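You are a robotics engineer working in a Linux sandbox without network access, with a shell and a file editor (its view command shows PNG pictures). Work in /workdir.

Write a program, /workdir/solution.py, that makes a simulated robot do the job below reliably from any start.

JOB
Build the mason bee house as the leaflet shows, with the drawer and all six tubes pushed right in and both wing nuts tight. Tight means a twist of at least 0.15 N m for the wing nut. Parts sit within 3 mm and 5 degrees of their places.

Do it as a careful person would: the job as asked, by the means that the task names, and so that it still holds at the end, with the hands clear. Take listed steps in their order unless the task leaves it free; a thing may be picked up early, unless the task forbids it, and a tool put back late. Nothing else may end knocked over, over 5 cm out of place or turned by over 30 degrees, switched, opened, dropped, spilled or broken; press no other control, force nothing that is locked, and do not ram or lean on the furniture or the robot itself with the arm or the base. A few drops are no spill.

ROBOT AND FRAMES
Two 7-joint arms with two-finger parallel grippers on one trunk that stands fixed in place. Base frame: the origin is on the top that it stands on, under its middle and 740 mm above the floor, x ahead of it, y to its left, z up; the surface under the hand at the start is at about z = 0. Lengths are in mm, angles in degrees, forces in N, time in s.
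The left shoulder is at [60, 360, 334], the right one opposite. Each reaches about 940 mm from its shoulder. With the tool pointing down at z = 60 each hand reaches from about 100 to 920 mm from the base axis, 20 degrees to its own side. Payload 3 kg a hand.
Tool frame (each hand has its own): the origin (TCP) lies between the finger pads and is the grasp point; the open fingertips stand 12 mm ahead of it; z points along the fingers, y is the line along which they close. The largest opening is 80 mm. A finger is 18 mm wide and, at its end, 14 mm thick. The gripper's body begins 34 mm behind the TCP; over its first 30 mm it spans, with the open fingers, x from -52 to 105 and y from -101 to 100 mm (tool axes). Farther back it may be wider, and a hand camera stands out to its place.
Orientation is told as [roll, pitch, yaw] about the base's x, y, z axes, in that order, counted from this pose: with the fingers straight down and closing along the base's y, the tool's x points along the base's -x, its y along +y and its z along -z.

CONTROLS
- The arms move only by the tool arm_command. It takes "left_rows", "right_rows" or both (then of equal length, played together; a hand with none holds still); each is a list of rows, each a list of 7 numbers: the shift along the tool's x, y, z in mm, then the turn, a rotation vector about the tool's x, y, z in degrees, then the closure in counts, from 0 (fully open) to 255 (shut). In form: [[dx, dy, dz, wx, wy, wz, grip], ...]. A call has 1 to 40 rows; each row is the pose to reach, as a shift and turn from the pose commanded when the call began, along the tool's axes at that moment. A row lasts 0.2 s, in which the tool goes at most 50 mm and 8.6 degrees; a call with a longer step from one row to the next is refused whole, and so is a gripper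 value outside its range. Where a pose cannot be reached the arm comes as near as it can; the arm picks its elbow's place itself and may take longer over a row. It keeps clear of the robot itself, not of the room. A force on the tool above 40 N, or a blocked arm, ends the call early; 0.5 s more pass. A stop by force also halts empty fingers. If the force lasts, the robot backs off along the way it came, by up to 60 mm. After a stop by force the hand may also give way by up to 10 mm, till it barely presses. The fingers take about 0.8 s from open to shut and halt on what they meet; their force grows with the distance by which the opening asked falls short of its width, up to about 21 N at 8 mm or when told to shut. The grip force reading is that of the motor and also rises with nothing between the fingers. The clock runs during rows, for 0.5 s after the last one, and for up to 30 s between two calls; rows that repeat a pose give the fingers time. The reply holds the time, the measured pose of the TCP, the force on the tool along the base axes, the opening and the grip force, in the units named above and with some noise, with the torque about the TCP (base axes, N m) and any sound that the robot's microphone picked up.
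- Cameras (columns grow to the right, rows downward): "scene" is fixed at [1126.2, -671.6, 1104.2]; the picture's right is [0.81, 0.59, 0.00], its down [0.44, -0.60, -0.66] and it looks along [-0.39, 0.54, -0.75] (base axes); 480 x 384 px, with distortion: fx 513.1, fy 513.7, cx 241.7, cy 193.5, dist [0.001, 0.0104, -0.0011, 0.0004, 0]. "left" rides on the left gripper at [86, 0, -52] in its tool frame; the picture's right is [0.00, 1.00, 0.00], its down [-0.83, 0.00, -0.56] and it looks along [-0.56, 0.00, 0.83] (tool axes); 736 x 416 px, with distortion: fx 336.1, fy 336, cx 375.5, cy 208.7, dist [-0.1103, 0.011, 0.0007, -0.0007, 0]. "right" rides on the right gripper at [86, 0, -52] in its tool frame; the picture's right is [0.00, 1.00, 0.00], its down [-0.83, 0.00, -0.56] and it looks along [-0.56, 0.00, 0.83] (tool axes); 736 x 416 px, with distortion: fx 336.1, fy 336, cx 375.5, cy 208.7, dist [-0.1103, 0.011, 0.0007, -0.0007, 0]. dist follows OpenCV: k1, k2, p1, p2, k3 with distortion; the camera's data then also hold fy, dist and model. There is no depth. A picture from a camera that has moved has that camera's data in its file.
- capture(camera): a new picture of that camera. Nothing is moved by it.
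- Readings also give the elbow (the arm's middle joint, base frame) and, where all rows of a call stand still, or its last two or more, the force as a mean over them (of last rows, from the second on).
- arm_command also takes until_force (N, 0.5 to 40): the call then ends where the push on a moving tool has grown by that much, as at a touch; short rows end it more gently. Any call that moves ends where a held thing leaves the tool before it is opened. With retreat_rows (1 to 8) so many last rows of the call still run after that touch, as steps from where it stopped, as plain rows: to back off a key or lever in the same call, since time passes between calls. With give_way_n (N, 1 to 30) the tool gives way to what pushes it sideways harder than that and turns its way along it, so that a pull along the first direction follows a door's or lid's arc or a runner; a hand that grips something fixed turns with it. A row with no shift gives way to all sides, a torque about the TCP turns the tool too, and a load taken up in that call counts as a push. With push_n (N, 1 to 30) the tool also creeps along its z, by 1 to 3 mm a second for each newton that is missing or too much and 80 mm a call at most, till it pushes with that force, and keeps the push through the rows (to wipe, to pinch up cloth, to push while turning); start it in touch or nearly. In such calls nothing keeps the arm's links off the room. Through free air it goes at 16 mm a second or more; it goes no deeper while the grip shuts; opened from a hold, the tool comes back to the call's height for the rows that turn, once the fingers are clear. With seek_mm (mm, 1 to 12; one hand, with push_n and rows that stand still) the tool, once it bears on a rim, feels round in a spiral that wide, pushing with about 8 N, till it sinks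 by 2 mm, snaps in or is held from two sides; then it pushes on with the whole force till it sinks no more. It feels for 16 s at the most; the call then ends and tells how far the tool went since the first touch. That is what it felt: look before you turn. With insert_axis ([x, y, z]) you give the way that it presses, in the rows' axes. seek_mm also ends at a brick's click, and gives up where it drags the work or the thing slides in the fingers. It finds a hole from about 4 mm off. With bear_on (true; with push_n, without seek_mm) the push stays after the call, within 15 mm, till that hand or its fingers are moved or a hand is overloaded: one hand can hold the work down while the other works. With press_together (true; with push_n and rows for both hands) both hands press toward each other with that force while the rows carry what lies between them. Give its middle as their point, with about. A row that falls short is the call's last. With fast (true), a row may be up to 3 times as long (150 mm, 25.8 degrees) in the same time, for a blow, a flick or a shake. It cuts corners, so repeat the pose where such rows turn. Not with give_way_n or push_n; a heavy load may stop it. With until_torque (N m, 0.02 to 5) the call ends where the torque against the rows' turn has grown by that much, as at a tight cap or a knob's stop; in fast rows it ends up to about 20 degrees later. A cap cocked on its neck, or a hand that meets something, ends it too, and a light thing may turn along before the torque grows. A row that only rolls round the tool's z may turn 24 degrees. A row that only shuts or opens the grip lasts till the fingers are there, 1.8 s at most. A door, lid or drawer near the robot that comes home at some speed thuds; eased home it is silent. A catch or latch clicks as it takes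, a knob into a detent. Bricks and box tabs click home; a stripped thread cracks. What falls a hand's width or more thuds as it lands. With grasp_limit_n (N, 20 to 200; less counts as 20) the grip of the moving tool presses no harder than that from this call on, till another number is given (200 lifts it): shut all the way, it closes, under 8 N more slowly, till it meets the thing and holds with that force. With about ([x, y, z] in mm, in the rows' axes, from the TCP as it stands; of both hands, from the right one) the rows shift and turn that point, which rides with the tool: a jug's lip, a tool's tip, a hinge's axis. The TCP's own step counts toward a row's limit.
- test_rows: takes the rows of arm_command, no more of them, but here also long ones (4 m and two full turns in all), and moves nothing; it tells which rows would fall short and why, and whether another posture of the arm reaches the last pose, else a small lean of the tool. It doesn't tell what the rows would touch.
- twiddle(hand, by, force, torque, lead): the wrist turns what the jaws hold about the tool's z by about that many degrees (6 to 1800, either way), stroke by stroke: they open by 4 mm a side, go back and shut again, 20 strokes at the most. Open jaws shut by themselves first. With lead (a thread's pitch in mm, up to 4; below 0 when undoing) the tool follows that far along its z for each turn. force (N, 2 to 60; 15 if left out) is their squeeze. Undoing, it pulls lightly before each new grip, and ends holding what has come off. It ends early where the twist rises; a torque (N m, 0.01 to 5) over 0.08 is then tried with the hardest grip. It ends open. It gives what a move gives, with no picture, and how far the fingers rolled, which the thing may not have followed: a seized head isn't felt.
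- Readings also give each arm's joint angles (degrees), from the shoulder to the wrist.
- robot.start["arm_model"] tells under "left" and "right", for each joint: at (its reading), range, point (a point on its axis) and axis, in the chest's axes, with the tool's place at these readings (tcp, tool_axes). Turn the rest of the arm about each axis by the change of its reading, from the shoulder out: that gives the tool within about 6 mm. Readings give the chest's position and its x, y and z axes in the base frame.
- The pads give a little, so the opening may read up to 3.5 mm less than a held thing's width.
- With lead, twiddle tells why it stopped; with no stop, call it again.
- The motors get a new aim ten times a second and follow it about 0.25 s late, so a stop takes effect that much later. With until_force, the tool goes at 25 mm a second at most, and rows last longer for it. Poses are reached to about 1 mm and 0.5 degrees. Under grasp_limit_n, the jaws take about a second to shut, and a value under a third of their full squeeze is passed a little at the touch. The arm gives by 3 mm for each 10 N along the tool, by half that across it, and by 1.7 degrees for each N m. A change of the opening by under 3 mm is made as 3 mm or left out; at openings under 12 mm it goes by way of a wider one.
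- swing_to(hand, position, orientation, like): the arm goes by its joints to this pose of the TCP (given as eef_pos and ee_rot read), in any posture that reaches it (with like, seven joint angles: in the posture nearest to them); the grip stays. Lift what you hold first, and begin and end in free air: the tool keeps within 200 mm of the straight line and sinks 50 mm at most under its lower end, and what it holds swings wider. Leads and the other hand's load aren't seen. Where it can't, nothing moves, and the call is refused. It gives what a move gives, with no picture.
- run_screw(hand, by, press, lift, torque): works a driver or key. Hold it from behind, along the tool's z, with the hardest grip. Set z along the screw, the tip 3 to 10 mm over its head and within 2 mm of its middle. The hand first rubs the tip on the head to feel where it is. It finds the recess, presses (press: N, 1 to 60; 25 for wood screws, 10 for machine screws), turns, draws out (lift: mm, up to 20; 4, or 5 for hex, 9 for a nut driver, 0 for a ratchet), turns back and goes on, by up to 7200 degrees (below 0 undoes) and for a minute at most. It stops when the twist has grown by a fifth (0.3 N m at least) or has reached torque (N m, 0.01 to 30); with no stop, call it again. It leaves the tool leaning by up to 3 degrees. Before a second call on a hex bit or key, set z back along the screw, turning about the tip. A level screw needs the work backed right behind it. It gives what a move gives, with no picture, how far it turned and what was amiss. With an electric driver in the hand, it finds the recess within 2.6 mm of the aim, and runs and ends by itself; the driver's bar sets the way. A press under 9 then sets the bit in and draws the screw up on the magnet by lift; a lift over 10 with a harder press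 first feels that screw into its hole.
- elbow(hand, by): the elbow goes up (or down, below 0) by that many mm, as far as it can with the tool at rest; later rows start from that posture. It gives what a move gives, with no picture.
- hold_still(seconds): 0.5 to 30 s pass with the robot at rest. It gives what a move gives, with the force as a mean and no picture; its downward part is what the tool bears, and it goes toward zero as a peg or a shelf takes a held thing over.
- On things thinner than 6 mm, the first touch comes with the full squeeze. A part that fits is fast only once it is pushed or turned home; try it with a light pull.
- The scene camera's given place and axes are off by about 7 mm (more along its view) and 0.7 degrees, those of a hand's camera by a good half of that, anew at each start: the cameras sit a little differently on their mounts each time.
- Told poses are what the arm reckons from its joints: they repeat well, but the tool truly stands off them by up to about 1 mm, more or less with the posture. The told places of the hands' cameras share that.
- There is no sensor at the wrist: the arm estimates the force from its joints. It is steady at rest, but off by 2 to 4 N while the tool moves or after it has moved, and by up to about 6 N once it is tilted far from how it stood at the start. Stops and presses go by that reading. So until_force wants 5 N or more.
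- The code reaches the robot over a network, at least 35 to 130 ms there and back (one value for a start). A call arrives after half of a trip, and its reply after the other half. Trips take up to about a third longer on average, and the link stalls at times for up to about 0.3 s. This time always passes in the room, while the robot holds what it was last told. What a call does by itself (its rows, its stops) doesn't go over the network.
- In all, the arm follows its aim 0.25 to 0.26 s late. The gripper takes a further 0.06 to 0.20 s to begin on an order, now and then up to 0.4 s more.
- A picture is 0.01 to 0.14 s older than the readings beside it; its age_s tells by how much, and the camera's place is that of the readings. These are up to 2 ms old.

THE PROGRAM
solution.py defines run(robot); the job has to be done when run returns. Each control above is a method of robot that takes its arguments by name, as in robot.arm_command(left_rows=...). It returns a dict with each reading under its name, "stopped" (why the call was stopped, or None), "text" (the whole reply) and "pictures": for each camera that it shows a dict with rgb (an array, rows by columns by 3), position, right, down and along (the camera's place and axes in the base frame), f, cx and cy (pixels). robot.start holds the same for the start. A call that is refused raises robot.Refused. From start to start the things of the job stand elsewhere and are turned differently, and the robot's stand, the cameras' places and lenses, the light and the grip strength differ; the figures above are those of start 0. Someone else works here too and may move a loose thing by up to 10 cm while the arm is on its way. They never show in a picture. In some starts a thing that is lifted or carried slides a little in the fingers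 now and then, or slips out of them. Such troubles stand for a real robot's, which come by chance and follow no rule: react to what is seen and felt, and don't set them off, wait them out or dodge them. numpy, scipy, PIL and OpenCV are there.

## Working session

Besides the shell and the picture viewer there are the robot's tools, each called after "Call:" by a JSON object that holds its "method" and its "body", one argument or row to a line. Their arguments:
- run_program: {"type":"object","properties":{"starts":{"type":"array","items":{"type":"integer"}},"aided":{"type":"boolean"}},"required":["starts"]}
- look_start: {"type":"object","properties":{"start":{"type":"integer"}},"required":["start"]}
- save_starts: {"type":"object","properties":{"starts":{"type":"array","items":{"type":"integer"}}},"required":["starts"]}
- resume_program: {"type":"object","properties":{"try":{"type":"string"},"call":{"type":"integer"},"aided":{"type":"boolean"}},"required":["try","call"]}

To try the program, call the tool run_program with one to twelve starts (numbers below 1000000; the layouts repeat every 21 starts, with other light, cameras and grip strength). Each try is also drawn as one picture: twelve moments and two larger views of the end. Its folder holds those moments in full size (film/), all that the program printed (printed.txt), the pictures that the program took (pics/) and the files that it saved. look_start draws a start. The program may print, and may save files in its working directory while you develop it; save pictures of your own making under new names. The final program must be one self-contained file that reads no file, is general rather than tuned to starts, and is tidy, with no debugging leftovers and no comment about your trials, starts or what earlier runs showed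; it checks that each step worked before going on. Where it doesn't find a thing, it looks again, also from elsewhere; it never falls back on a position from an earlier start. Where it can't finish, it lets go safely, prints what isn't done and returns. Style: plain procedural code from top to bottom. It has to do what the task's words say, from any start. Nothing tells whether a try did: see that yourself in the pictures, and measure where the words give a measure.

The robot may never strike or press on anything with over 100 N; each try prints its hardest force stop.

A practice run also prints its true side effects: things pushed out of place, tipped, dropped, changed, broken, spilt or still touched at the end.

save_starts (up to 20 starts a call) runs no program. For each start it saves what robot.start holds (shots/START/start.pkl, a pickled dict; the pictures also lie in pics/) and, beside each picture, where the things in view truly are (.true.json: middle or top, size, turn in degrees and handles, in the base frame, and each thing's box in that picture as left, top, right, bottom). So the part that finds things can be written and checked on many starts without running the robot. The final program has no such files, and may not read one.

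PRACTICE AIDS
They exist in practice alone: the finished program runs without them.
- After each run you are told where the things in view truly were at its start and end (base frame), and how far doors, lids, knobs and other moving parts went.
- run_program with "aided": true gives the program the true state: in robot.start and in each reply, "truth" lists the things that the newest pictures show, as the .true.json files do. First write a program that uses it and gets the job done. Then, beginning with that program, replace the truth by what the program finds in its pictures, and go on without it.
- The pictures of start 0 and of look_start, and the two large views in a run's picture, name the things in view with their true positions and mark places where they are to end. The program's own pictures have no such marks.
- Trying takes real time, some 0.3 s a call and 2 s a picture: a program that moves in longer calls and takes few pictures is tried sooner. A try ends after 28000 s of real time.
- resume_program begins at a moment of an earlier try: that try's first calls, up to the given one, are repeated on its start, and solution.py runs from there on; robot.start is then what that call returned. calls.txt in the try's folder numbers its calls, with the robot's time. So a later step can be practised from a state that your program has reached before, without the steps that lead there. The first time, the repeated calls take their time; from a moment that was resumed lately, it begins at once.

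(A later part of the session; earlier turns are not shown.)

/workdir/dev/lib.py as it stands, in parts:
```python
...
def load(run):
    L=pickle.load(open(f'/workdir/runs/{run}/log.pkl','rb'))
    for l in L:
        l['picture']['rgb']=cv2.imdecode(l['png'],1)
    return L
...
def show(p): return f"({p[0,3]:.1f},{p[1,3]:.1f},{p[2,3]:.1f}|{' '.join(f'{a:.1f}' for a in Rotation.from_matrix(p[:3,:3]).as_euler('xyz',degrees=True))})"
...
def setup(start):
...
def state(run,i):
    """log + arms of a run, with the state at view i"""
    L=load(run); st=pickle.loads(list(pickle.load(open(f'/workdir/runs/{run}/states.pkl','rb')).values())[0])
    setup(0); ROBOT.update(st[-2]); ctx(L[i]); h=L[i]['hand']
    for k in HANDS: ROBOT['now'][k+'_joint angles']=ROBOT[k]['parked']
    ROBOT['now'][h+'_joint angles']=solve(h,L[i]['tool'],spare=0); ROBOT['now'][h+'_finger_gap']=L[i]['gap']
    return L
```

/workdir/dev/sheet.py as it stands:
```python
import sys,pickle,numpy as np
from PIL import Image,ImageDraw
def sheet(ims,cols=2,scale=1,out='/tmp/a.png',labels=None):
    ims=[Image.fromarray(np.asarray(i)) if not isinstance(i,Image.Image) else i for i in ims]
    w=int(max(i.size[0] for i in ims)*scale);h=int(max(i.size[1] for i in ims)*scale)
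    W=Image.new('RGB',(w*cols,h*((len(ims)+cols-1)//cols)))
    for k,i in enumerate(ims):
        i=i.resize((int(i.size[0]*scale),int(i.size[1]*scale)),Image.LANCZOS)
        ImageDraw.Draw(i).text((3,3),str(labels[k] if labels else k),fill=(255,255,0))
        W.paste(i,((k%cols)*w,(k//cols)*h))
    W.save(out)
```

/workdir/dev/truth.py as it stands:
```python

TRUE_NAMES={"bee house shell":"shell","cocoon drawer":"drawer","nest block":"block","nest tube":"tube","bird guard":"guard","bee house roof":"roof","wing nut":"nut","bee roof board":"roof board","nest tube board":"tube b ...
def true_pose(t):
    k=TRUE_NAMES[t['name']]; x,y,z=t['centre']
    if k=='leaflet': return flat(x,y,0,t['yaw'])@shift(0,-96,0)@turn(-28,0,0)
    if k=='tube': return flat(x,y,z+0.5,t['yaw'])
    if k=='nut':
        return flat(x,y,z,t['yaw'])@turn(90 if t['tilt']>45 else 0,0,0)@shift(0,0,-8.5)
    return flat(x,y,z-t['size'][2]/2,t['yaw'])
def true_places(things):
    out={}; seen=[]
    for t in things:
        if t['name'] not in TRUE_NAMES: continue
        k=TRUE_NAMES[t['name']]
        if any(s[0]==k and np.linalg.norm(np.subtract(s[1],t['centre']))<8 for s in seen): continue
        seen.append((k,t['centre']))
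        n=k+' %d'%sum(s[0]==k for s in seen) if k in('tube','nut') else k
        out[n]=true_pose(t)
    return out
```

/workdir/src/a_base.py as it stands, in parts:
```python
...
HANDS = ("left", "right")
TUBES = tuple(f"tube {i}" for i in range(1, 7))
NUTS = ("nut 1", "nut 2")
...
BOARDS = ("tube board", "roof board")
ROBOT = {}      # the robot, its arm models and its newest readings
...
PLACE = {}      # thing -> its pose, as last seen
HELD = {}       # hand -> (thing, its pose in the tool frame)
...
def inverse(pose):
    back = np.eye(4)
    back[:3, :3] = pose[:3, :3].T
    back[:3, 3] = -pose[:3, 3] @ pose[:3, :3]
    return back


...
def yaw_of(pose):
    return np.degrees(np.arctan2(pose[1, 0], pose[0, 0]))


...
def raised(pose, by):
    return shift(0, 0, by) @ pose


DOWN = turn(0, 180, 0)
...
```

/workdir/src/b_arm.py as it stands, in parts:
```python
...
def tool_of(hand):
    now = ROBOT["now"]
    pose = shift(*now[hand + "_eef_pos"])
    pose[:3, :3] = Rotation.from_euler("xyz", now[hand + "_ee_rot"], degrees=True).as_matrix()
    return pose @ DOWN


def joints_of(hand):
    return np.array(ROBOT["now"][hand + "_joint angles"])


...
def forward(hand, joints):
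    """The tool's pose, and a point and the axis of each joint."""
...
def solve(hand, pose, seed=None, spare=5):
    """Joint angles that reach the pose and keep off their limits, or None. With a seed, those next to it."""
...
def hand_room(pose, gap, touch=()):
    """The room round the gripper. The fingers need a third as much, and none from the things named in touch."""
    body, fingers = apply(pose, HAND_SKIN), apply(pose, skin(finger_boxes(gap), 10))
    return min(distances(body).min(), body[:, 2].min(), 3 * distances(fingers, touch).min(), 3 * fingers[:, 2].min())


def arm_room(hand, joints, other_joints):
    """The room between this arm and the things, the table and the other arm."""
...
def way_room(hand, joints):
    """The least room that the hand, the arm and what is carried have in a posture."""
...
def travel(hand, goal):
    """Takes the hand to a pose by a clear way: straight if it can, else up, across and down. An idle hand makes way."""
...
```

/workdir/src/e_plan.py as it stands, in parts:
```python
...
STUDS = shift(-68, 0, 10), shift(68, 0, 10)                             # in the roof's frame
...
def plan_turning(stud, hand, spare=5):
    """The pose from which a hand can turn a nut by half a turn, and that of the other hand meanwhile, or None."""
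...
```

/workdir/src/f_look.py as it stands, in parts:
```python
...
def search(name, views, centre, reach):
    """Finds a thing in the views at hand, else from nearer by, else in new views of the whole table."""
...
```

```bash
cd /workdir; cat > /tmp/t1.py <<'E'
import sys; sys.path.insert(0,'/workdir/dev')
exec(open('/workdir/dev/lib.py').read())
for run,i in (('039_start101',109),('039_start103',115)):
    L=state(run,i); l=L[i]
    for h in HANDS: ROBOT['now'][h+'_joint angles']=l['joints'][h]
    def setpose(h,p):
        ROBOT['now'][h+'_eef_pos']=p[:3,3].tolist(); ROBOT['now'][h+'_ee_rot']=Rotation.from_matrix((p@inverse(DOWN))[:3,:3]).as_euler('xyz',degrees=True).tolist()
    setpose('left',l['tool']); setpose('right',forward('right',l['joints']['right'])[0]); ROBOT['now']['right_finger_gap']=0
    print(show(PLACE['shell']),show(tool_of('left')),show(tool_of('right')),np.round(l['joints']['left']))
    held=dict(HELD); HELD.clear()
    ROBOT['now']['left_joint angles']=ROBOT['left']['parked']
    for sp in (7,2):
        p=plan_turning(STUDS[1],'left',sp)
        print(sp,p and (show(p[0]),show(p[1])))
        if p: break
    for sp in (7,2):
        q=plan_turning(STUDS[1],'right',sp)
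        print('right',sp,q and (show(q[0]),show(q[1])))
    HELD.update(held); ROBOT['now']['left_joint angles']=l['joints']['left']
    g=raised(p[1],25); j=solve('right',g,spare=2); print(np.round(j),np.round(solve('left',p[0])),arm_room('right',j,joints_of('left')),way_room('right',j),hand_room(g,0))
E
python /tmp/t1.py
```

```text
(518.5,95.7,0.7|0.1 0.4 -0.0) (587.5,89.9,194.7|179.9 -0.1 140.1) (400.3,-449.7,420.5|179.7 -0.0 179.8) [ 30.  17.  -3. 117.   1.  46. -14.]
7 ('(587.6,89.4,163.2|-179.8 -0.4 140.0)', '(447.1,15.9,161.3|-179.6 -54.7 18.6)')
right 7 ('(587.6,89.4,163.2|-179.9 0.4 -0.0)', '(449.5,168.9,160.1|179.1 -67.8 -73.3)')
right 2 ('(587.6,89.4,163.2|-179.9 0.4 -0.0)', '(443.9,19.0,159.9|-180.0 -67.6 -11.1)')
[  47.    7.   -1.  139. -127.   27.  -33.] [ 27.  21.   0. 117.   0.  42. -13.] 20.82876510519945 35.82876510519945 45.842551085301366
(461.3,-33.6,0.3|0.2 0.3 72.0) (489.2,30.2,194.1|-179.6 0.0 132.0) (400.2,-449.8,422.0|-179.6 -0.2 -180.0) [ 43.  10.  -6. 128.   2.  42. -12.]
7 ('(488.9,30.0,162.8|-179.6 -0.0 132.0)', '(517.7,-125.7,160.6|-179.3 -54.9 120.3)')
right 7 None
right 2 None
[ 12.  19.  -1. 122.  53.  75.  39.] [ 37.  13.   0. 129.   0.  38. -11.] 42.0 44.36646882536931 44.36430612341845
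```

```bash
cd /workdir; cat >> /tmp/t1.py <<'E'
    def order(*a,**k): print('order',a); return True
    print('travel',travel('right',g))
E
python /tmp/t1.py; grep -n "^c84[0-4] " runs/039_start101/moves.txt | cut -c1-250
```

```text
(518.5,95.7,0.7|0.1 0.4 -0.0) (587.5,89.9,194.7|179.9 -0.1 140.1) (400.3,-449.7,420.5|179.7 -0.0 179.8) [ 30.  17.  -3. 117.   1.  46. -14.]
7 ('(587.6,89.4,163.2|-179.8 -0.4 140.0)', '(447.1,15.9,161.3|-179.6 -54.7 18.6)')
right 7 ('(587.6,89.4,163.2|-179.9 0.4 -0.0)', '(449.5,168.9,160.1|179.1 -67.8 -73.3)')
right 2 ('(587.6,89.4,163.2|-179.9 0.4 -0.0)', '(443.9,19.0,159.9|-180.0 -67.6 -11.1)')
[  47.    7.   -1.  139. -127.   27.  -33.] [ 27.  21.   0. 117.   0.  42. -13.] 20.82876510519945 35.82876510519945 45.842551085301366
travel False
(461.3,-33.6,0.3|0.2 0.3 72.0) (489.2,30.2,194.1|-179.6 0.0 132.0) (400.2,-449.8,422.0|-179.6 -0.2 -180.0) [ 43.  10.  -6. 128.   2.  42. -12.]
7 ('(488.9,30.0,162.8|-179.6 -0.0 132.0)', '(517.7,-125.7,160.6|-179.3 -54.9 120.3)')
right 7 None
right 2 None
[ 12.  19.  -1. 122.  53.  75.  39.] [ 37.  13.   0. 129.   0.  38. -11.] 42.0 44.36646882536931 44.36430612341845
503:c840 arm_c l True [587.6, 89.9, 194.5] [0.1, 0.2, -39.9] q[30, 17, -3, 117, 1, 46, -14] F[-1.6, 1.9, -1.0] g12.9  []
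504:c843 arm_c r True [400.0, -449.9, 419.8] [0.0, 0.0, -0.2] q[-16, -38, 1, 141, 0, 77, -15] F[1.5, -0.2, 1.7] g0.0  []
505:c844 arm_c l True [588.1, 90.5, 234.5] [0.1, 0.2, -39.9] q[30, 14, -3, 115, 1, 51, -14] F[-1.9, 1.6, -0.4] g12.9  []Traceback (most recent call last):
  File "/tmp/t1.py", line 22, in <module>
    print('travel',travel('right',g))
                   ~~~~~~^^^^^^^^^^^
  File "/workdir/src/b_arm.py", line 276, in travel
    return glide(hand, goal)
  File "/workdir/src/b_arm.py", line 192, in glide
    return play(hand, [between(start, goal, s) for s in eased(int(np.ceil(rows)) + (rows > 0.5))], **options)
  File "/workdir/src/b_arm.py", line 174, in play
    rows = [[*map(float, np.r_[step[:3, 3], turn_of(step)]), GRIP[hand]] for step in steps]
                                                             ~~~~^^^^^^
KeyError: 'right'
```

View /workdir/start0/pics/000_scene.png

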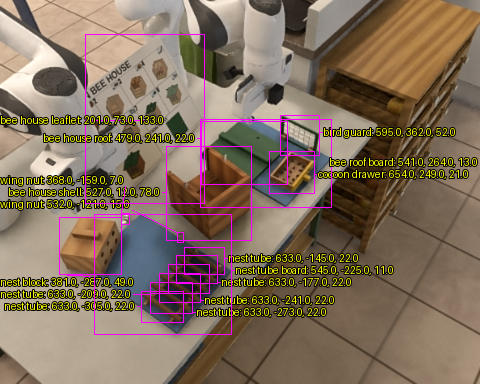

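```bash
cd /workdir; cat dev/truth.py dev/o_plan.py dev/sheet.py; ls shots; ls runs/039_start101; cat runs/039_start101/printed.txt; python - <<'E'
import sys; sys.path.insert(0,'/workdir/dev')
exec(open('/workdir/dev/lib.py').read())
for s in range(21):
    setup(s); print(s,' '.join(f"{n[:7]}({PLACE[n][0,3]:.0f},{PLACE[n][1,3]:.0f},{yaw_of(PLACE[n]):.0f})" for n in ('shell','drawer','block','guard','roof','tube board','leaflet') if n in PLACE), [n for n in NUTS+BOARDS+TUBES if n not in PLACE])
E
```

```text
TRUE_NAMES={"bee house shell":"shell","cocoon drawer":"drawer","nest block":"block","nest tube":"tube","bird guard":"guard","bee house roof":"roof","wing nut":"nut","bee roof board":"roof board","nest tube board":"tube board","bee house leaflet":"leaflet"}
def true_pose(t):
    k=TRUE_NAMES[t['name']]; x,y,z=t['centre']
    if k=='leaflet': return flat(x,y,0,t['yaw'])@shift(0,-96,0)@turn(-28,0,0)
    if k=='tube': return flat(x,y,z+0.5,t['yaw'])
    if k=='nut':
        return flat(x,y,z,t['yaw'])@turn(90 if t['tilt']>45 else 0,0,0)@shift(0,0,-8.5)
    return flat(x,y,z-t['size'][2]/2,t['yaw'])
def true_places(things):
    out={}; seen=[]
    for t in things:
        if t['name'] not in TRUE_NAMES: continue
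        k=TRUE_NAMES[t['name']]
        if any(s[0]==k and np.linalg.norm(np.subtract(s[1],t['centre']))<8 for s in seen): continue
        seen.append((k,t['centre']))
        n=k+' %d'%sum(s[0]==k for s in seen) if k in('tube','nut') else k
        out[n]=true_pose(t)
    return out
exec(open('/workdir/dev/lib.py').read())
def nuts_of(s):
    return {n:PLACE.pop(n) for n in NUTS if n in PLACE}
for s in map(int,sys.argv[1:]):
    setup(s); S=PLACE['shell']; PLACE['stand']=PLACE['guard']
    out=f"{s} ({S[0,3]:.0f},{S[1,3]:.0f},{yaw_of(S):.0f})"
    def go(name,need):
        global out
        t=time.time()
        if need(6): return
        p=plan_place(name,need)
        out+=f" | {name} {need.__name__[:4]} "+(f"({p[0][0,3]:.0f},{p[0][1,3]:.0f},{yaw_of(p[0]):.0f}) {p[1][0]} {p[3]}" if p else 'NONE')+' %.0fs'%(time.time()-t)
        if p: put(name,p[0])
    go('drawer',lambda spare:any(takings('drawer',GRASPS['drawer'])))
    go('shell',drawer_goes_in)
    FITTED['drawer']=HOMES['drawer']; put('shell',PLACE['shell'])
    go('shell',rest_goes_in)
    FITTED.update(HOMES); del FITTED['roof']; FITTED.update({n:BLOCK_HOME@h for n,h in zip(TUBES,TUBE_HOMES)}); put('shell',PLACE['shell'])
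    pickle.dump((PLACE,FITTED),open(f'/tmp/end{s}.pkl','wb'))
    print(out,flush=True)
import sys,pickle,numpy as np
from PIL import Image,ImageDraw
def sheet(ims,cols=2,scale=1,out='/tmp/a.png',labels=None):
    ims=[Image.fromarray(np.asarray(i)) if not isinstance(i,Image.Image) else i for i in ims]
    w=int(max(i.size[0] for i in ims)*scale);h=int(max(i.size[1] for i in ims)*scale)
    W=Image.new('RGB',(w*cols,h*((len(ims)+cols-1)//cols)))
    for k,i in enumerate(ims):
        i=i.resize((int(i.size[0]*scale),int(i.size[1]*scale)),Image.LANCZOS)
        ImageDraw.Draw(i).text((3,3),str(labels[k] if labels else k),fill=(255,255,0))
        W.paste(i,((k%cols)*w,(k//cols)*h))
    W.save(out)
0
1
10
11
12
13
14
15
16
17
18
19
2
20
21
22
23
3
39
4
5
6
60
7
8
9
calls.txt
film
film.png
full.txt
log.pkl
moves.txt
pics
printed.txt
solution.py
states.pkl
Not done: nut 2 cpu 119
0 shell(527,12,-100) drawer(654,249,93) block(381,-287,114) guard(595,362,178) roof(479,241,88) tube bo(545,-225,90) leaflet(297,80,94) []
1 shell(542,73,-100) drawer(612,286,-62) block(400,-210,161) guard(590,402,179) roof(411,357,-3) tube bo(545,-175,90) leaflet(280,0,90) ['nut 2']
2 shell(483,-67,94) drawer(675,80,13) block(407,-352,-37) guard(595,260,180) roof(484,135,90) tube bo(545,-325,90) leaflet(280,0,90) []
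3 shell(476,63,79) drawer(669,228,138) block(399,-259,-144) guard(592,411,178) roof(475,291,88) tube bo(545,-175,90) leaflet(277,7,82) []
4 shell(522,69,96) drawer(649,275,90) block(397,-260,-66) guard(595,410,-180) roof(484,285,90) tube bo(545,-175,90) leaflet(302,-9,88) []
5 shell(468,43,-105) drawer(629,288,-62) block(373,-244,-112) guard(559,409,180) roof(448,284,90) tube bo(545,-175,90) leaflet(280,0,90) []
6 shell(499,-98,98) drawer(638,121,83) block(410,-411,3) guard(602,262,173) roof(476,153,83) tube bo(545,-325,90) leaflet(280,0,90) []
7 shell(469,-31,84) drawer(677,115,-175) block(396,-355,81) guard(613,306,176) roof(495,188,86) tube bo(545,-275,90) leaflet(280,0,90) []
8 shell(504,-30,-73) drawer(670,199,-97) block(371,-350,-77) guard(578,313,177) roof(460,195,87) tube bo(545,-275,90) leaflet(259,44,88) []
9 shell(479,-21,77) drawer(664,189,-94) block(417,-355,-91) guard(595,310,180) roof(484,185,90) tube bo(545,-275,90) leaflet(280,0,90) []
10 shell(478,-36,93) drawer(665,136,-109) block(399,-319,-56) guard(595,310,180) roof(484,185,90) tube bo(545,-275,90) leaflet(295,58,92) []
11 shell(526,54,-24) drawer(667,278,-169) block(380,-235,92) guard(590,405,178) roof(474,284,88) tube bo(545,-175,90) leaflet(296,-17,85) []
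12 shell(475,60,90) drawer(622,214,-86) block(430,-203,90) guard(554,407,179) roof(442,284,89) tube bo(545,-175,90) leaflet(280,0,90) []
13 shell(519,51,84) drawer(652,257,61) block(433,-263,-11) guard(565,408,-180) roof(455,283,90) tube bo(545,-175,90) leaflet(293,-9,80) []
14 shell(492,62,-154) drawer(649,275,90) block(412,-190,7) guard(595,410,-180) roof(484,285,90) tube bo(545,-175,90) leaflet(280,0,90) ['nut 2']
15 shell(467,-57,7) drawer(645,129,-168) block(429,-313,144) guard(580,314,178) roof(464,194,88) tube bo(545,-275,90) leaflet(280,0,90) []
16 shell(514,-22,84) drawer(650,168,103) block(379,-349,10) guard(586,310,176) roof(466,193,86) tube bo(545,-275,90) leaflet(282,-3,83) []
17 shell(520,59,-158) drawer(673,315,-101) block(421,-231,-41) guard(595,410,180) roof(484,285,90) tube bo(545,-175,90) leaflet(268,-49,89) []
18 shell(417,-22,43) drawer(679,11,50) block(137,-201,-25) guard(711,152,135) roof(540,238,130) tube bo(262,-226,45) leaflet(307,208,51) []
19 shell(477,-46,14) drawer(672,111,-116) block(403,-345,-81) guard(595,310,180) roof(484,185,90) tube bo(545,-275,90) leaflet(280,0,90) []
20 shell(523,-35,94) drawer(653,132,92) block(468,-349,41) guard(588,310,-180) roof(477,185,90) tube bo(545,-275,90) leaflet(294,47,102) []
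```

```bash
cd /workdir; cat runs/039_start106/full.txt | cut -c1-130 | head -60; grep -n "" runs/039_start106/moves.txt | sed -n 22,95p | cut -c1-210
```

```text
  v6-7 nut 1 r14 (499.5,-58.6,6.4|89.2 7.2 83.3) 0.40 0.69
  v8-9 nut 2 r14 (356.5,-99.9,6.6|89.2 -7.2 141.3) 0.36 0.63
MARK survey call=44 t=97.9
  v10 drawer (-0.3,-0.0,-0.3|-0.1 -0.1 0.2) 0.74
  v11 held drawer (-0.1,0.4,0.6|-0.2 -0.3 -0.1) 0.80
  STOP c61 left [579.3, 268.4, 228.5] F[-0.5, -0.1, -0.5]  the held thing left the tool; the
travel(left) -> False c61
line_up(left,drawer) -> False c61
bring(left,drawer) -> False c61
DROPPED drawer (611.2,285.5,8.0|0.0 0.0 -61.7) 62
put_back(left) -> False c62
find_again(drawer) -> True c72
plan_place drawer (563.3,269.2,7.7|-0.1 -0.0 -40.6) -> (605.6,273.4,8.0|0.0 0.0 -60.0) left lift 16 1s
  v15 drawer (0.4,0.9,0.9|-0.8 -0.1 0.2) 0.76
  v16 drawer (0.1,0.0,-0.5|-0.1 -0.5 0.2) 0.87
move(drawer,left) -> True c91
  v17 drawer (-0.6,-1.1,-0.6|0.1 0.2 -0.2) 0.74
  v18 held drawer (-0.2,1.0,0.6|-0.2 -0.1 0.1) 0.81
  STOP c109 left [361.4, 102.2, 83.0] F[0.6, 0.0, 0.0]  the held thing left the tool; the
travel(left) -> False c109
line_up(left,drawer) -> False c109
bring(left,drawer) -> False c109
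DROPPED drawer (397.1,96.3,0.0|0.0 0.0 -99.9) 110
put_back(left) -> False c110
find_again(drawer) -> True c120
plan_place drawer (369.4,106.3,-0.5|-0.0 0.0 -90.1) -> None 11s
arrange(drawer) -> False c120
plan_place shell (541.9,72.2,0.4|-0.0 0.0 -99.5) -> None 5s
arrange(shell) -> False c120
put_back(left) -> False c120
put_back(right) -> False c120
22:c38 swing r True [360.0, -92.9, 175.6] [0.1, -0.1, 0.1] q[42, -9, -1, 155, 0, 33, 42] F[-0.1, -1.0, -0.5] g80.0 [41, -9, 0, 155, 0, 33, 42] []
23:c39 arm_c r True [360.0, -92.7, 125.9] [0.0, 0.0, 0.0] q[42, 0, 0, 156, 0, 24, 42] F[0.3, -0.5, -1.3] g80.0  []
24:c42 swing r True [363.6, -91.5, 125.4] [0.1, 0.0, -119.9] q[37, 0, 4, 155, 0, 24, -198] F[1.0, -0.7, -0.8] g80.0 [41, 1, 0, 155, 0, 24, -198] []
25:c45 arm_c l True [399.5, 450.0, 419.9] [0.0, -0.1, 0.2] q[-16, -38, 1, 141, 0, 77, -15] F[-0.1, 0.7, -0.1] g34.8  []
26:c46 swing r True [400.1, -450.6, 419.4] [0.1, -0.2, 0.0] q[-17, -38, 2, 141, 1, 77, -16] F[-0.2, -0.5, -0.9] g80.0 [-16, -38, 1, 141, 1, 77, -15] []
27:c47 arm_c l True [580.3, 267.7, 87.8] [-0.3, 0.0, -61.7] q[1, 22, 8, 131, -6, 28, -47] F[0.1, -1.0, 0.9] g34.8  []
28:c50 arm_c l True [580.5, 269.3, 61.1] [-0.2, 0.0, -61.7] q[2, 25, 7, 131, -7, 24, -47] F[0.6, -0.5, 0.4] g34.8  []
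29:c52 arm_c l True [581.1, 268.1, 61.3] [0.3, 0.0, -61.6] q[2, 25, 7, 131, -8, 24, -46] F[-1.0, 0.4, -0.1] g34.8  []
30:c54 arm_c l True [580.4, 269.1, 60.2] [-0.2, -0.1, -61.1] q[2, 26, 7, 131, -7, 24, -46] F[0.3, 0.2, 0.2] g34.8  []
31:c56 arm_c l True [580.6, 268.8, 33.5] [-0.2, -0.1, -61.6] q[2, 29, 6, 130, -8, 21, -46] F[-0.5, 1.4, -0.8] g34.8  []
32:c57 arm_c l True [580.6, 268.8, 33.5] [-0.2, -0.1, -61.6] q[2, 29, 6, 130, -8, 21, -46] F[-0.5, 1.6, -0.9] g26.2  []
33:c58 arm_c l True [580.2, 268.7, 62.8] [-0.2, -0.1, -61.6] q[2, 25, 8, 131, -7, 25, -47] F[-1.2, 0.6, -2.1] g26.2  []
34:c61 arm_c l False [579.3, 268.4, 228.5] [0.0, -0.2, -61.7] q[-1, 4, 11, 130, -1, 46, -51] F[-0.5, -0.1, -0.5] g0.0  ['heard: thud', 'stopped in row 7 (left hand): the held thing left the tool; the commanded 
35:c62 arm_c l True [579.5, 268.5, 308.5] [0.0, -0.2, -61.7] q[-1, -2, 11, 125, 1, 57, -52] F[0.1, 0.3, 1.4] g0.0  []
36:c63 arm_c l True [579.4, 268.1, 308.2] [0.0, -0.2, -61.7] q[-1, -2, 11, 125, 1, 57, -52] F[-0.1, 0.3, 1.5] g80.0  []
37:c64 swing l True [521.0, 285.7, 317.9] [0.0, -0.2, 0.1] q[8, -13, 2, 135, 0, 58, 9] F[0.1, 0.7, 0.2] g80.0 [9, -13, 0, 135, 0, 58, 9] []
38:c67 arm_c l True [655.5, 363.7, 317.2] [-0.2, 0.1, -120.2] q[4, 9, -5, 109, 1, 62, -121] F[-1.3, -0.2, 1.1] g80.0  []
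39:c70 arm_c l True [566.8, 362.9, 317.7] [-0.4, -0.2, -59.9] q[5, -6, -5, 128, 0, 58, -60] F[0.9, -0.4, -1.1] g80.0  []
40:c73 arm_c l True [566.8, 362.9, 317.8] [-0.4, -0.2, -60.1] q[5, -6, -5, 128, 0, 59, -60] F[0.9, -0.4, -1.0] g15.6  []
41:c74 arm_c l True [614.2, 240.3, 87.2] [-0.1, 0.0, -130.6] q[9, 26, 3, 123, -2, 31, -117] F[-1.9, 0.4, 0.4] g15.6  []
42:c77 arm_c l True [614.1, 241.0, 62.0] [0.3, -0.6, -130.4] q[8, 29, 3, 123, -2, 28, -117] F[-0.9, 0.5, 0.7] g15.6  []
43:c79 arm_c l True [615.1, 240.2, 61.2] [0.2, -1.1, -130.4] q[8, 30, 4, 122, -2, 28, -118] F[-0.3, 0.0, 0.0] g15.6  []
44:c81 arm_c l True [614.4, 241.0, 61.0] [0.2, -1.1, -130.4] q[8, 30, 4, 123, -2, 28, -118] F[0.3, -0.4, 0.3] g15.6  []
45:c83 arm_c l True [614.4, 240.6, 34.2] [-0.1, -0.7, -130.4] q[9, 33, 3, 122, -3, 26, -117] F[-0.2, 0.2, 1.3] g15.6  []
46:c84 arm_c l True [614.3, 240.7, 34.1] [-0.1, -0.7, -130.4] q[9, 33, 3, 122, -3, 26, -117] F[-0.3, 0.1, 1.3] g4.0  []
47:c85 arm_c l True [614.5, 240.7, 53.0] [0.0, -0.7, -130.4] q[8, 31, 4, 122, -2, 28, -117] F[0.0, 0.6, -0.7] g4.0  []
48:c86 arm_c l True [643.2, 228.6, 52.5] [-0.4, 0.3, -150.0] q[6, 34, 7, 116, -8, 31, -132] F[-0.1, 0.6, -2.0] g4.0  []
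49:c87 arm_c l True [642.5, 228.8, 34.5] [-0.4, 0.1, -150.0] q[6, 37, 6, 115, -9, 29, -131] F[-0.3, 1.2, 3.5] g4.0  []
50:c88 arm_c l True [642.7, 228.7, 33.5] [-0.4, 0.1, -150.0] q[7, 37, 5, 115, -7, 29, -132] F[-0.8, -0.5, 0.9] g15.2  []
51:c89 arm_c l True [642.7, 228.9, 78.3] [-0.4, 0.1, -149.9] q[6, 31, 6, 116, -7, 33, -133] F[0.0, 0.3, -0.3] g15.2  []
52:c92 arm_c l True [642.9, 228.4, 78.6] [-0.4, 0.1, -150.0] q[6, 31, 6, 116, -7, 33, -133] F[-0.1, -0.2, -0.1] g35.2  []
53:c93 arm_c l True [573.7, 255.4, 88.1] [0.2, -0.7, -59.7] q[23, 21, -10, 133, 9, 26, -55] F[-0.2, -0.4, -0.2] g35.2  []
54:c96 arm_c l True [573.3, 254.7, 61.4] [0.1, -0.2, -59.8] q[22, 25, -9, 132, 10, 24, -55] F[-1.6, 1.2, 0.5] g35.2  []
55:c98 arm_c l True [572.7, 255.9, 61.5] [-0.4, -0.2, -60.3] q[21, 25, -9, 132, 10, 24, -56] F[-1.0, 0.8, -0.4] g35.2  []
56:c100 arm_c l True [573.1, 255.0, 60.4] [0.1, 0.4, -59.8] q[22, 25, -10, 132, 9, 24, -55] F[-0.7, 0.4, -0.6] g35.2  []
57:c102 arm_c l True [573.7, 255.3, 33.4] [0.1, -0.2, -59.8] q[21, 29, -8, 131, 11, 21, -56] F[-0.3, 0.4, 0.5] g35.2  []
58:c103 arm_c l True [573.8, 255.3, 33.7] [-0.4, -0.2, -59.8] q[20, 29, -7, 130, 11, 21, -57] F[-1.5, 0.8, 1.8] g26.2  []
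59:c104 arm_c l True [573.5, 256.0, 63.3] [-0.4, -0.2, -59.8] q[21, 25, -8, 132, 10, 24, -55] F[0.8, 0.0, -1.3] g26.0  []
60:c107 arm_c l True [572.3, 255.0, 230.1] [-0.4, -0.2, -59.8] q[23, 4, -11, 130, 2, 46, -49] F[0.0, 0.9, -2.9] g26.0  []
61:c108 swing l True [360.7, 101.9, 229.6] [-0.1, 0.3, -99.3] q[40, -17, 1, 154, 0, 44, -59] F[0.9, 0.6, -0.5] g26.0 [40, -17, 1, 154, 0, 43, -59] []
62:c109 arm_c l False [361.4, 102.2, 83.0] [-0.3, -0.3, -99.8] q[38, 8, 2, 156, 0, 16, -60] F[0.6, 0.0, 0.0] g0.0  ['stopped in row 6 (left hand): the held thing left the tool; the commanded pose is now the mea
63:c110 arm_c l True [361.1, 102.7, 163.3] [-0.3, -0.3, -99.8] q[38, -7, 3, 157, 2, 31, -60] F[-0.5, -0.2, -0.7] g0.0  []
64:c111 arm_c l True [361.1, 102.6, 163.1] [-0.3, -0.3, -99.8] q[38, -7, 3, 157, 2, 31, -60] F[-0.6, -0.1, -0.6] g79.8  []
65:c112 swing l True [306.8, 96.2, 317.4] [0.3, 0.0, 0.2] q[44, -32, 2, 152, 1, 60, 46] F[0.7, 0.4, -0.6] g79.8 [46, -33, 1, 153, 0, 60, 47] []
66:c115 swing l True [442.2, 174.3, 318.2] [-0.1, 0.0, -120.0] q[26, -20, 0, 142, 0, 58, -94] F[-1.4, 0.3, 0.1] g79.8 [25, -20, 1, 142, 0, 58, -94] []
67:c118 arm_c l True [442.2, 17.9, 317.7] [0.1, -0.1, 119.9] q[44, -5, -2, 126, 0, 58, -198] F[-0.4, 1.0, -0.2] g79.8  []
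68:c121 swing l True [399.8, 450.5, 419.9] [0.3, 0.0, 0.2] q[-17, -38, 2, 141, 1, 77, -16] F[0.4, -0.6, -0.6] g79.8 [-16, -38, 1, 141, 0, 77, -15] []
```

```bash
cd /workdir; grep -l "left the tool" runs/*/moves.txt runs/*/printed.txt runs/*/full.txt 2>/dev/null; grep -B2 "left the tool" runs/0[23]*/moves.txt | cut -c1-190 | grep -v "^--" | tail -n 30; grep -h "v[0-9]* held" runs/03[3-9]*/full.txt | awk '{print $0}' | python3 -c "
import sys,re
for l in sys.stdin:
    m=re.search(r'\(([^|]*)\|([^)]*)\)',l); a=[float(x) for x in m.group(1).split(',')]; b=[float(x) for x in m.group(2).split()]
    if max(map(abs,a))>4 or max(map(abs,b))>5 or 'LOST' in l: print(l.rstrip())
" | head -50
```

```text
runs/039_start106/moves.txt
runs/008_start9/printed.txt
runs/033_start42/full.txt
runs/034_start42/full.txt
runs/036_start46/full.txt
runs/036_start47/full.txt
runs/039_start106/full.txt
runs/039_start106/moves.txt-c57 arm_c l True [580.6, 268.8, 33.5] [-0.2, -0.1, -61.6] q[2, 29, 6, 130, -8, 21, -46] F[-0.5, 1.6, -0.9] g26.2  []
runs/039_start106/moves.txt-c58 arm_c l True [580.2, 268.7, 62.8] [-0.2, -0.1, -61.6] q[2, 25, 8, 131, -7, 25, -47] F[-1.2, 0.6, -2.1] g26.2  []
runs/039_start106/moves.txt:c61 arm_c l False [579.3, 268.4, 228.5] [0.0, -0.2, -61.7] q[-1, 4, 11, 130, -1, 46, -51] F[-0.5, -0.1, -0.5] g0.0  ['heard: thud', 'stopped in row 7 (left hand):
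runs/039_start106/moves.txt-c107 arm_c l True [572.3, 255.0, 230.1] [-0.4, -0.2, -59.8] q[23, 4, -11, 130, 2, 46, -49] F[0.0, 0.9, -2.9] g26.0  []
runs/039_start106/moves.txt-c108 swing l True [360.7, 101.9, 229.6] [-0.1, 0.3, -99.3] q[40, -17, 1, 154, 0, 44, -59] F[0.9, 0.6, -0.5] g26.0 [40, -17, 1, 154, 0, 43, -59] []
runs/039_start106/moves.txt:c109 arm_c l False [361.4, 102.2, 83.0] [-0.3, -0.3, -99.8] q[38, 8, 2, 156, 0, 16, -60] F[0.6, 0.0, 0.0] g0.0  ['stopped in row 6 (left hand): the held thing lef
  v20 held block (-0.4,-0.2,-4.9|0.1 0.2 0.1) 0.94
  v25 held block (-0.4,-0.7,-4.4|-0.5 0.3 -0.1) 0.87
  v30 held block (-0.1,-11.1,-0.3|-8.5 0.1 -0.2) 0.91
  v37 held block (0.1,-0.2,-7.3|-0.3 -0.1 0.2) 0.90
  v15 held drawer (8.3,-0.7,-0.7|3.4 -21.3 -0.2) 0.45
  v32 held block (-0.2,-1.1,-4.6|-0.9 0.1 0.2) 0.92
  v76 held guard (0.2,-0.4,7.4|-1.0 1.6 -0.0) 0.92
  v21 held block (0.2,-0.4,-10.6|-0.3 -0.1 0.1) 0.89
  v48 held tube 4 (0.5,-4.8,-20.9|-15.3 -0.1 -0.6) 0.89
  v49 held tube 4 (-0.6,2.4,-17.6|-17.5 0.0 0.6) 0.93
  v50 held tube 4 (-0.4,-1.4,-16.6|-14.6 0.1 0.4) 0.85
  v52 held tube 4 (-0.2,-8.6,-15.2|-19.3 0.3 0.3) 0.86
  v53 held tube 4 (-0.9,-7.8,-16.6|-18.1 0.7 1.0) 0.74
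  v54 held tube 4 (0.0,-4.1,0.6|-1.1 0.0 0.1) 0.79
  v27 held block (0.1,-0.8,-12.0|-0.5 -0.1 0.1) 0.86
  v91 held roof (-0.1,-0.2,-9.3|0.0 0.3 0.1) 0.76
  v79 held guard (-6.5,0.4,0.6|0.3 1.7 0.2) 0.86
  v155 held tube 5 (0.2,-1.5,-4.4|-1.0 -0.0 -0.3) 0.97
  v161 held tube 6 (-0.2,-4.6,-15.8|-10.3 0.0 0.4) 0.91
```

```bash
cd /workdir; for f in runs/008_start9/printed.txt runs/033_start42/full.txt runs/034_start42/full.txt runs/036_start46/full.txt runs/036_start47/full.txt; do echo == $f; grep -B5 -A3 "left the tool" $f | cut -c1-200; done; grep -c "" runs/*/calls.txt | tail -n 30; head -c 1500 runs/039_start106/calls.txt
```

```text
== runs/008_start9/printed.txt
find(block) -> False c25
MARK survey call=47 t=70.3
{'shell': '(479.9,-21.0,-0.1|-0.1 0.1 77.0)', 'roof': '(484.3,184.8,7.9|-0.1 0.3 89.9)', 'block': '(417.1,-355.3,8.0|-0.4 -0.1 -90.7)', 'drawer': '(664.6,189.3,7.5|0.1 0.1 -93.7)', 'guard': '(595.9,31
  v12 drawer (-0.1,-1.2,-0.1|-0.0 0.1 -0.0) 0.80
  v13 held drawer (1.2,0.5,0.2|0.0 0.1 -0.1) 0.69
  STOP c65 left [657.2, -62.6, 51.2] F[-0.5, 0.3, -1.4] stopped in row 8 (left hand): the held thing left the tool; the comman
travel(left) -> False c65
bring(left,drawer) -> False c65
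== runs/033_start42/full.txt
find_again(drawer) -> True c257
  v52 drawer (-0.6,-0.5,-0.3|-0.1 0.1 0.0) 0.79
  v53 held drawer (0.5,0.7,0.5|0.2 0.1 -0.1) 0.82
travel(left) -> False c272
bring(left,drawer) -> False c272
  STOP c276 right [400.1, -450.2, 419.9] F[0.1, 0.0, -0.3] stopped (left hand): the held thing left the tool; the commanded pose 
travel(right) -> False c276
  v54 shell (-0.1,0.1,0.7|0.1 0.1 -0.0) 0.79
holds(left) -> False c280
== runs/034_start42/full.txt
  v10 shell (1.0,0.7,-0.7|0.2 -0.3 -0.2) 0.93
  v11 shell (-0.4,1.8,-0.8|0.5 0.1 0.1) 0.94
move(shell,left) -> True c61
  v12 drawer (-0.2,-1.1,-0.8|-0.1 -0.0 0.1) 0.76
  v13 held drawer (-0.0,0.3,0.5|0.3 0.3 0.0) 0.84
  STOP c81 left [496.6, 88.3, 300.2] F[0.1, -0.6, -0.1]  the held thing left the tool; the
travel(left) -> False c81
bring(left,drawer) -> False c81
DROPPED drawer (507.8,55.3,0.0|0.0 0.0 -162.9) 83
== runs/036_start46/full.txt
move(shell,left) -> True c133
  v21 shell (-0.9,-4.4,-4.9|-1.9 -0.5 0.2) 0.76
short_of_home(drawer) = 0.4 c136
MARK drawer call=136 t=215.0
  v22 block (-0.2,-0.4,-0.4|0.1 0.1 0.1) 0.90
  STOP c150 right [396.6, -259.2, 118.0] F[0.3, -0.2, 0.8]  the held thing left the tool; the
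DROPPED block (396.3,-259.6,8.0|0.0 0.0 -66.4) 151
find(block) -> False c155
find_again(block) -> True c197
== runs/036_start47/full.txt
  v10 shell (0.2,-0.1,-0.3|0.0 0.1 0.2) 0.86
  v11 shell (1.4,0.2,-0.2|0.2 -0.2 0.2) 0.83
move(shell,left) -> True c65
  v12 drawer (0.3,0.0,-0.6|-0.2 0.1 0.1) 0.72
  v13 held drawer (0.2,0.0,0.3|-0.3 -0.4 -0.1) 0.76
  STOP c85 left [336.8, 13.1, 36.8] F[-1.4, 1.0, -1.8]  the held thing left the tool; the
travel(left) -> False c85
bring(left,drawer) -> False c85
  v14 shell (-0.0,0.7,0.2|-0.0 -0.5 -0.0) 0.76
runs/029_start7/calls.txt:84
runs/030_start4/calls.txt:341
runs/031_start4/calls.txt:221
runs/032_start4/calls.txt:403
runs/033_start31/calls.txt:148
runs/033_start42/calls.txt:293
runs/033_start46/calls.txt:146
runs/034_start31/calls.txt:127
runs/034_start42/calls.txt:128
runs/034_start46/calls.txt:139
runs/035_start31/calls.txt:202
runs/035_start44/calls.txt:223
runs/035_start46/calls.txt:214
runs/036_start31/calls.txt:382
runs/036_start44/calls.txt:237
runs/036_start46/calls.txt:315
runs/036_start47/calls.txt:311
runs/037_start31/calls.txt:193
runs/038_start31/calls.txt:866
runs/038_start44/calls.txt:943
runs/038_start46/calls.txt:451
runs/038_start47/calls.txt:671
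runs/039_start100/calls.txt:357
runs/039_start101/calls.txt:993
runs/039_start102/calls.txt:391
runs/039_start103/calls.txt:1025
runs/039_start104/calls.txt:599
runs/039_start105/calls.txt:233
runs/039_start106/calls.txt:121
runs/039_start107/calls.txt:1166
1 0.8 s arm_command
2 2.6 s swing_to
3 4.2 s arm_command
4 5.4 s hold_still
5 5.5 s capture
6 7.9 s swing_to
7 9.0 s hold_still
8 9.2 s capture
9 13.5 s arm_command
10 15.9 s arm_command
11 17.1 s hold_still
12 17.2 s capture
13 20.5 s swing_to
14 21.4 s arm_command
15 24.2 s swing_to
16 25.3 s hold_still
17 25.4 s capture
18 28.5 s swing_to
19 29.7 s hold_still
20 29.8 s capture
21 34.1 s arm_command
22 36.5 s arm_command
23 37.7 s hold_still
24 37.8 s capture
25 41.1 s swing_to
26 66.4 s arm_command
27 69.2 s swing_to
28 70.4 s arm_command
29 71.6 s hold_still
30 71.7 s capture
31 73.4 s arm_command
32 78.5 s swing_to
33 79.7 s arm_command
34 80.8 s hold_still
35 81.0 s capture
36 83.5 s arm_command
37 85.2 s arm_command
38 87.2 s swing_to
39 88.5 s arm_command
40 89.6 s hold_still
41 89.7 s capture
42 96.8 s swing_to
43 97.9 s hold_still
44 98.0 s capture
45 100.4 s arm_command
46 105.8 s swing_to
47 109.5 s arm_command
48 110.7 s hold_still
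49 110.8 s capture
50 112.7 s arm_command
51 113.8 s hold_still
52 114.6 s arm_command
53 115.8 s hold_still
54 116.6 s arm_command
55 117.8 s hold_still
56 120.0 s arm_command
57 121.0 s arm_command
58 122.7 s arm_command
59 123.8 s hold_still
60 123.9 s capture
61 126.6 s arm_command
62 128.7 s arm_command
63 130.3 s arm_command
64 132.7 s swing_to
65 133.9 s hold_still
66 134.1 s capture
67 138.6 s arm_command
68 139.7 s hold_still
69 139.9 s capture
70 142.6 s arm_command
71 143.7 s hold_still
72 143.8 s capture
73 147.3 s arm_comm
```

```bash
cd /workdir; cat > /tmp/t2.py <<'E'
exec(open('/workdir/dev/lib.py').read())
ims=[]
for run in ('039_start106','039_start101','039_start103'):
    L=load(run)
    k=[i for i,l in enumerate(L) if any(n=='drawer' for n,_ in l['held'].values())][0]
    for i in (k-1,k): ims.append(L[i]['picture']['rgb'][:,100:640])
sheet(ims,2)
E
python /tmp/t2.py
```

```text
(no output)
```

View /tmp/a.png

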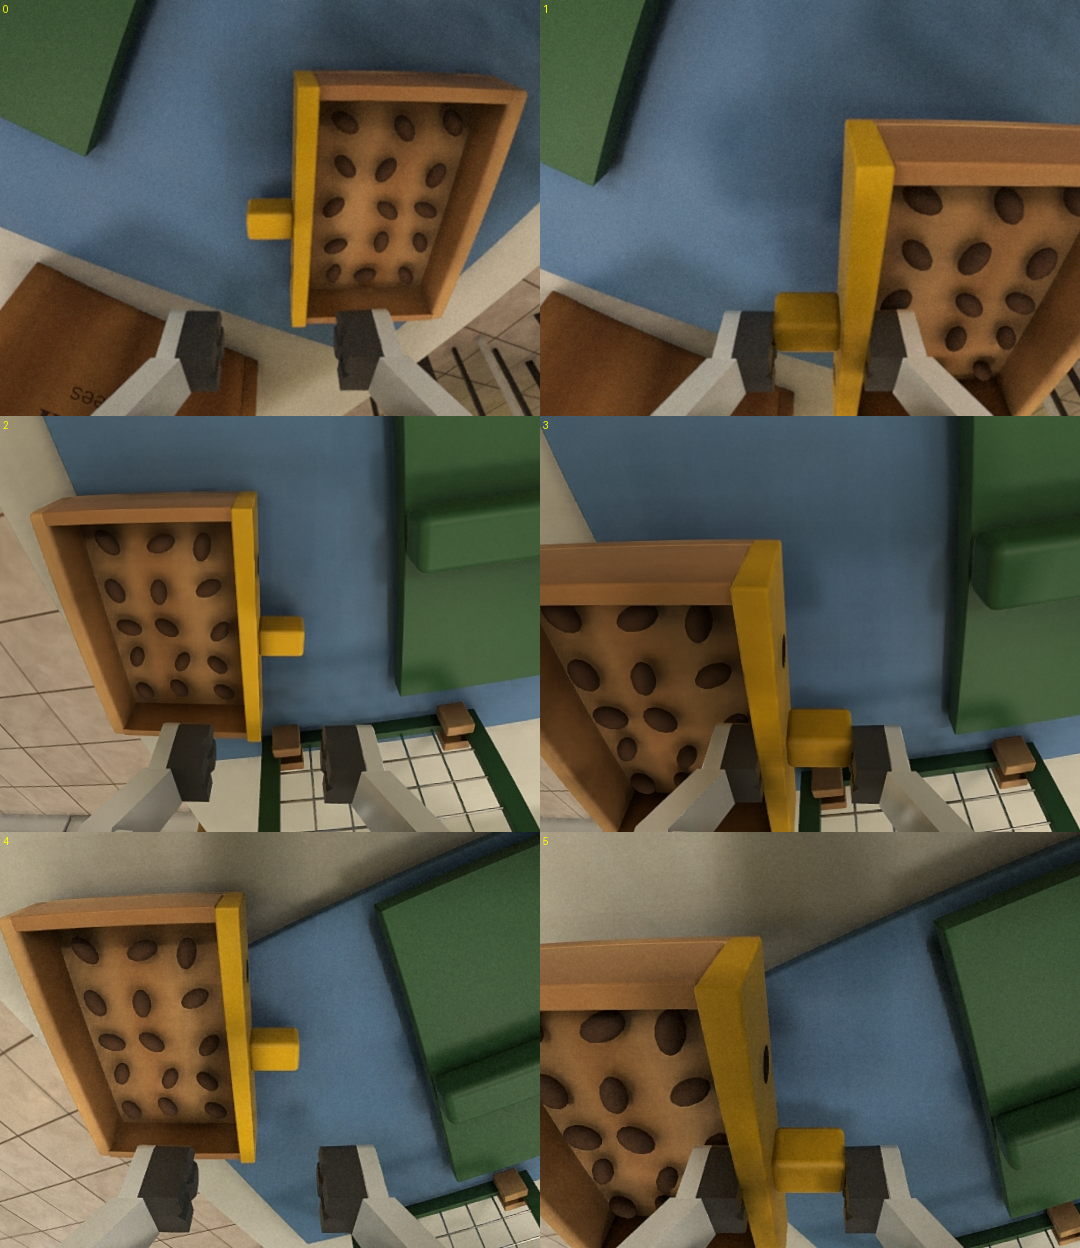

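```bash
cd /workdir; awk '/MARK drawer/{f=1} f' runs/039_start102/full.txt | cut -c1-130 | head -14; awk '/^c1[2-5][0-9] /' runs/039_start102/moves.txt | cut -c1-420 | head -24; grep -h "MARK" runs/039_start102/full.txt runs/039_start100/full.txt
```

```text
MARK drawer call=94 t=175.1
  STOP c97 left [509.2, -124.1, 130.2] F[0.8, 1.0, 0.8] None
  v17 block (-0.5,-0.3,-0.3|0.1 -0.0 0.1) 0.91
take(left,block) -> False c111
find(block) -> False c113
find_again(block) -> True c155
  STOP c157 left [399.9, 449.9, 419.8] F[-0.3, -0.7, 1.9] None
  v30 block (-0.4,-0.3,0.2|0.1 0.2 -0.0) 0.84
take(left,block) -> False c172
find(block) -> False c174
find_again(block) -> True c216
  STOP c218 left [400.3, 450.0, 419.5] F[-1.0, 0.2, 2.6] None
  v43 block (-0.3,-0.4,0.0|0.0 0.2 0.1) 0.92
take(left,block) -> False c233
c121 arm_c l True [480.1, 200.0, 357.3] [0.0, 23.7, 31.2] q[18, -8, -5, 123, 16, 83, 41] F[2.9, 1.3, -0.8] g80.0  []
c122 arm_c l True [479.8, 227.2, 357.5] [-0.3, 24.0, 89.8] q[16, -22, -6, 140, 25, 60, 88] F[0.5, 1.4, 1.8] g80.0  []
c125 swing l True [437.7, 330.3, 358.0] [-0.1, 24.0, -0.3] q[4, -15, 0, 129, 2, 90, 3] F[0.5, 1.6, 1.2] g80.0 [3, -15, 0, 129, 2, 90, 3] []
c128 swing l True [460.2, 19.2, 357.5] [-0.2, 24.1, -45.2] q[41, 11, 0, 98, -2, 95, -4] F[-0.5, -2.2, 1.1] g80.0 [41, 11, 0, 98, -2, 95, -4] []
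c131 arm_c l True [601.3, 220.1, 358.3] [-0.1, 23.8, -45.0] q[27, 15, -9, 93, -8, 93, -27] F[-0.2, -0.4, 1.9] g80.0  []
c134 swing l True [399.8, 450.6, 419.7] [0.0, 0.1, -0.2] q[-16, -38, 1, 141, 0, 77, -16] F[-0.2, 1.5, -0.1] g80.0 [-16, -38, 1, 141, 1, 77, -15] []
c135 arm_c r True [399.7, -449.9, 419.9] [0.0, -0.2, -0.1] q[-15, -38, 0, 141, 0, 77, -15] F[1.5, 0.8, -1.5] g80.0  []
c136 swing r True [527.3, -229.7, 357.4] [-0.2, 24.1, 0.1] q[10, 3, 3, 108, 5, 92, 12] F[2.9, 0.5, 1.3] g80.0 [13, 3, 0, 109, 5, 92, 12] []
c139 swing r True [479.6, -142.7, 358.2] [0.0, 24.1, 90.1] q[32, -6, 3, 121, -20, 80, -49] F[0.5, -0.4, -0.1] g80.0 [34, -6, 1, 121, -20, 80, -49] []
c142 arm_c r True [480.5, -199.4, 357.1] [-0.1, 24.2, -31.4] q[19, -8, -5, 122, 16, 83, 41] F[-0.3, 3.5, 0.1] g80.0  []
c143 arm_c r True [480.4, -227.0, 356.7] [-0.2, 24.2, -90.2] q[14, -22, -4, 140, 26, 60, 87] F[-0.8, 0.2, 0.3] g80.0  []
c146 swing r True [437.3, -330.2, 357.7] [0.0, 24.1, 0.1] q[4, -15, 0, 129, 1, 90, 4] F[0.7, 2.7, 0.0] g80.0 [3, -15, 0, 129, 2, 90, 3] []
c149 swing r True [460.0, -18.8, 357.6] [0.1, 24.0, 45.3] q[40, 11, 1, 98, -2, 95, -4] F[0.5, -0.5, 1.1] g80.0 [41, 11, 1, 98, -2, 95, -4] []
c152 arm_c r True [601.3, -219.0, 357.7] [0.1, 24.0, 45.0] q[25, 15, -8, 93, -9, 94, -26] F[-0.3, 0.7, 2.0] g80.0  []
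c155 swing r True [399.7, -450.2, 419.6] [0.1, -0.2, -0.1] q[-16, -38, 1, 141, 1, 77, -15] F[1.1, 0.7, 1.7] g80.0 [-16, -38, 1, 141, 1, 77, -15] []
c156 arm_c l True [399.9, 449.9, 419.8] [0.0, 0.0, -0.2] q[-16, -38, 1, 141, 0, 77, -16] F[-0.3, -0.7, 1.9] g38.2  []
c157 swing l None [399.9, 449.9, 419.8] [0.0, 0.0, -0.2] q[-16, -38, 1, 141, 0, 77, -16] F[-0.3, -0.7, 1.9] g38.2 [82, 19, 1, 124, 0, 37, -33] it found no way there; nothing moved
c158 arm_c l True [153.3, -198.5, 148.4] [0.0, 0.1, -113.2] q[42, 24, 39, 123, -23, 41, -17] F[0.0, 0.2, 0.2] g38.2  []
c159 arm_c l True [153.6, -198.6, 148.7] [0.0, 0.0, -113.1] q[42, 24, 39, 123, -23, 40, -17] F[-0.8, -0.6, 1.5] g38.2  []
MARK survey call=42 t=101.2
MARK drawer call=94 t=175.1
MARK survey call=49 t=99.5
MARK drawer call=116 t=204.0
```

```bash
cd /workdir; python - <<'E'
import sys; sys.path.insert(0,'/workdir/dev')
from sheet import *
sheet([Image.open('/workdir/shots/18/pics/000_scene.png'),Image.open('/workdir/shots/39/pics/000_scene.png')],2,1.3)
E
```

```text
(no output)
```

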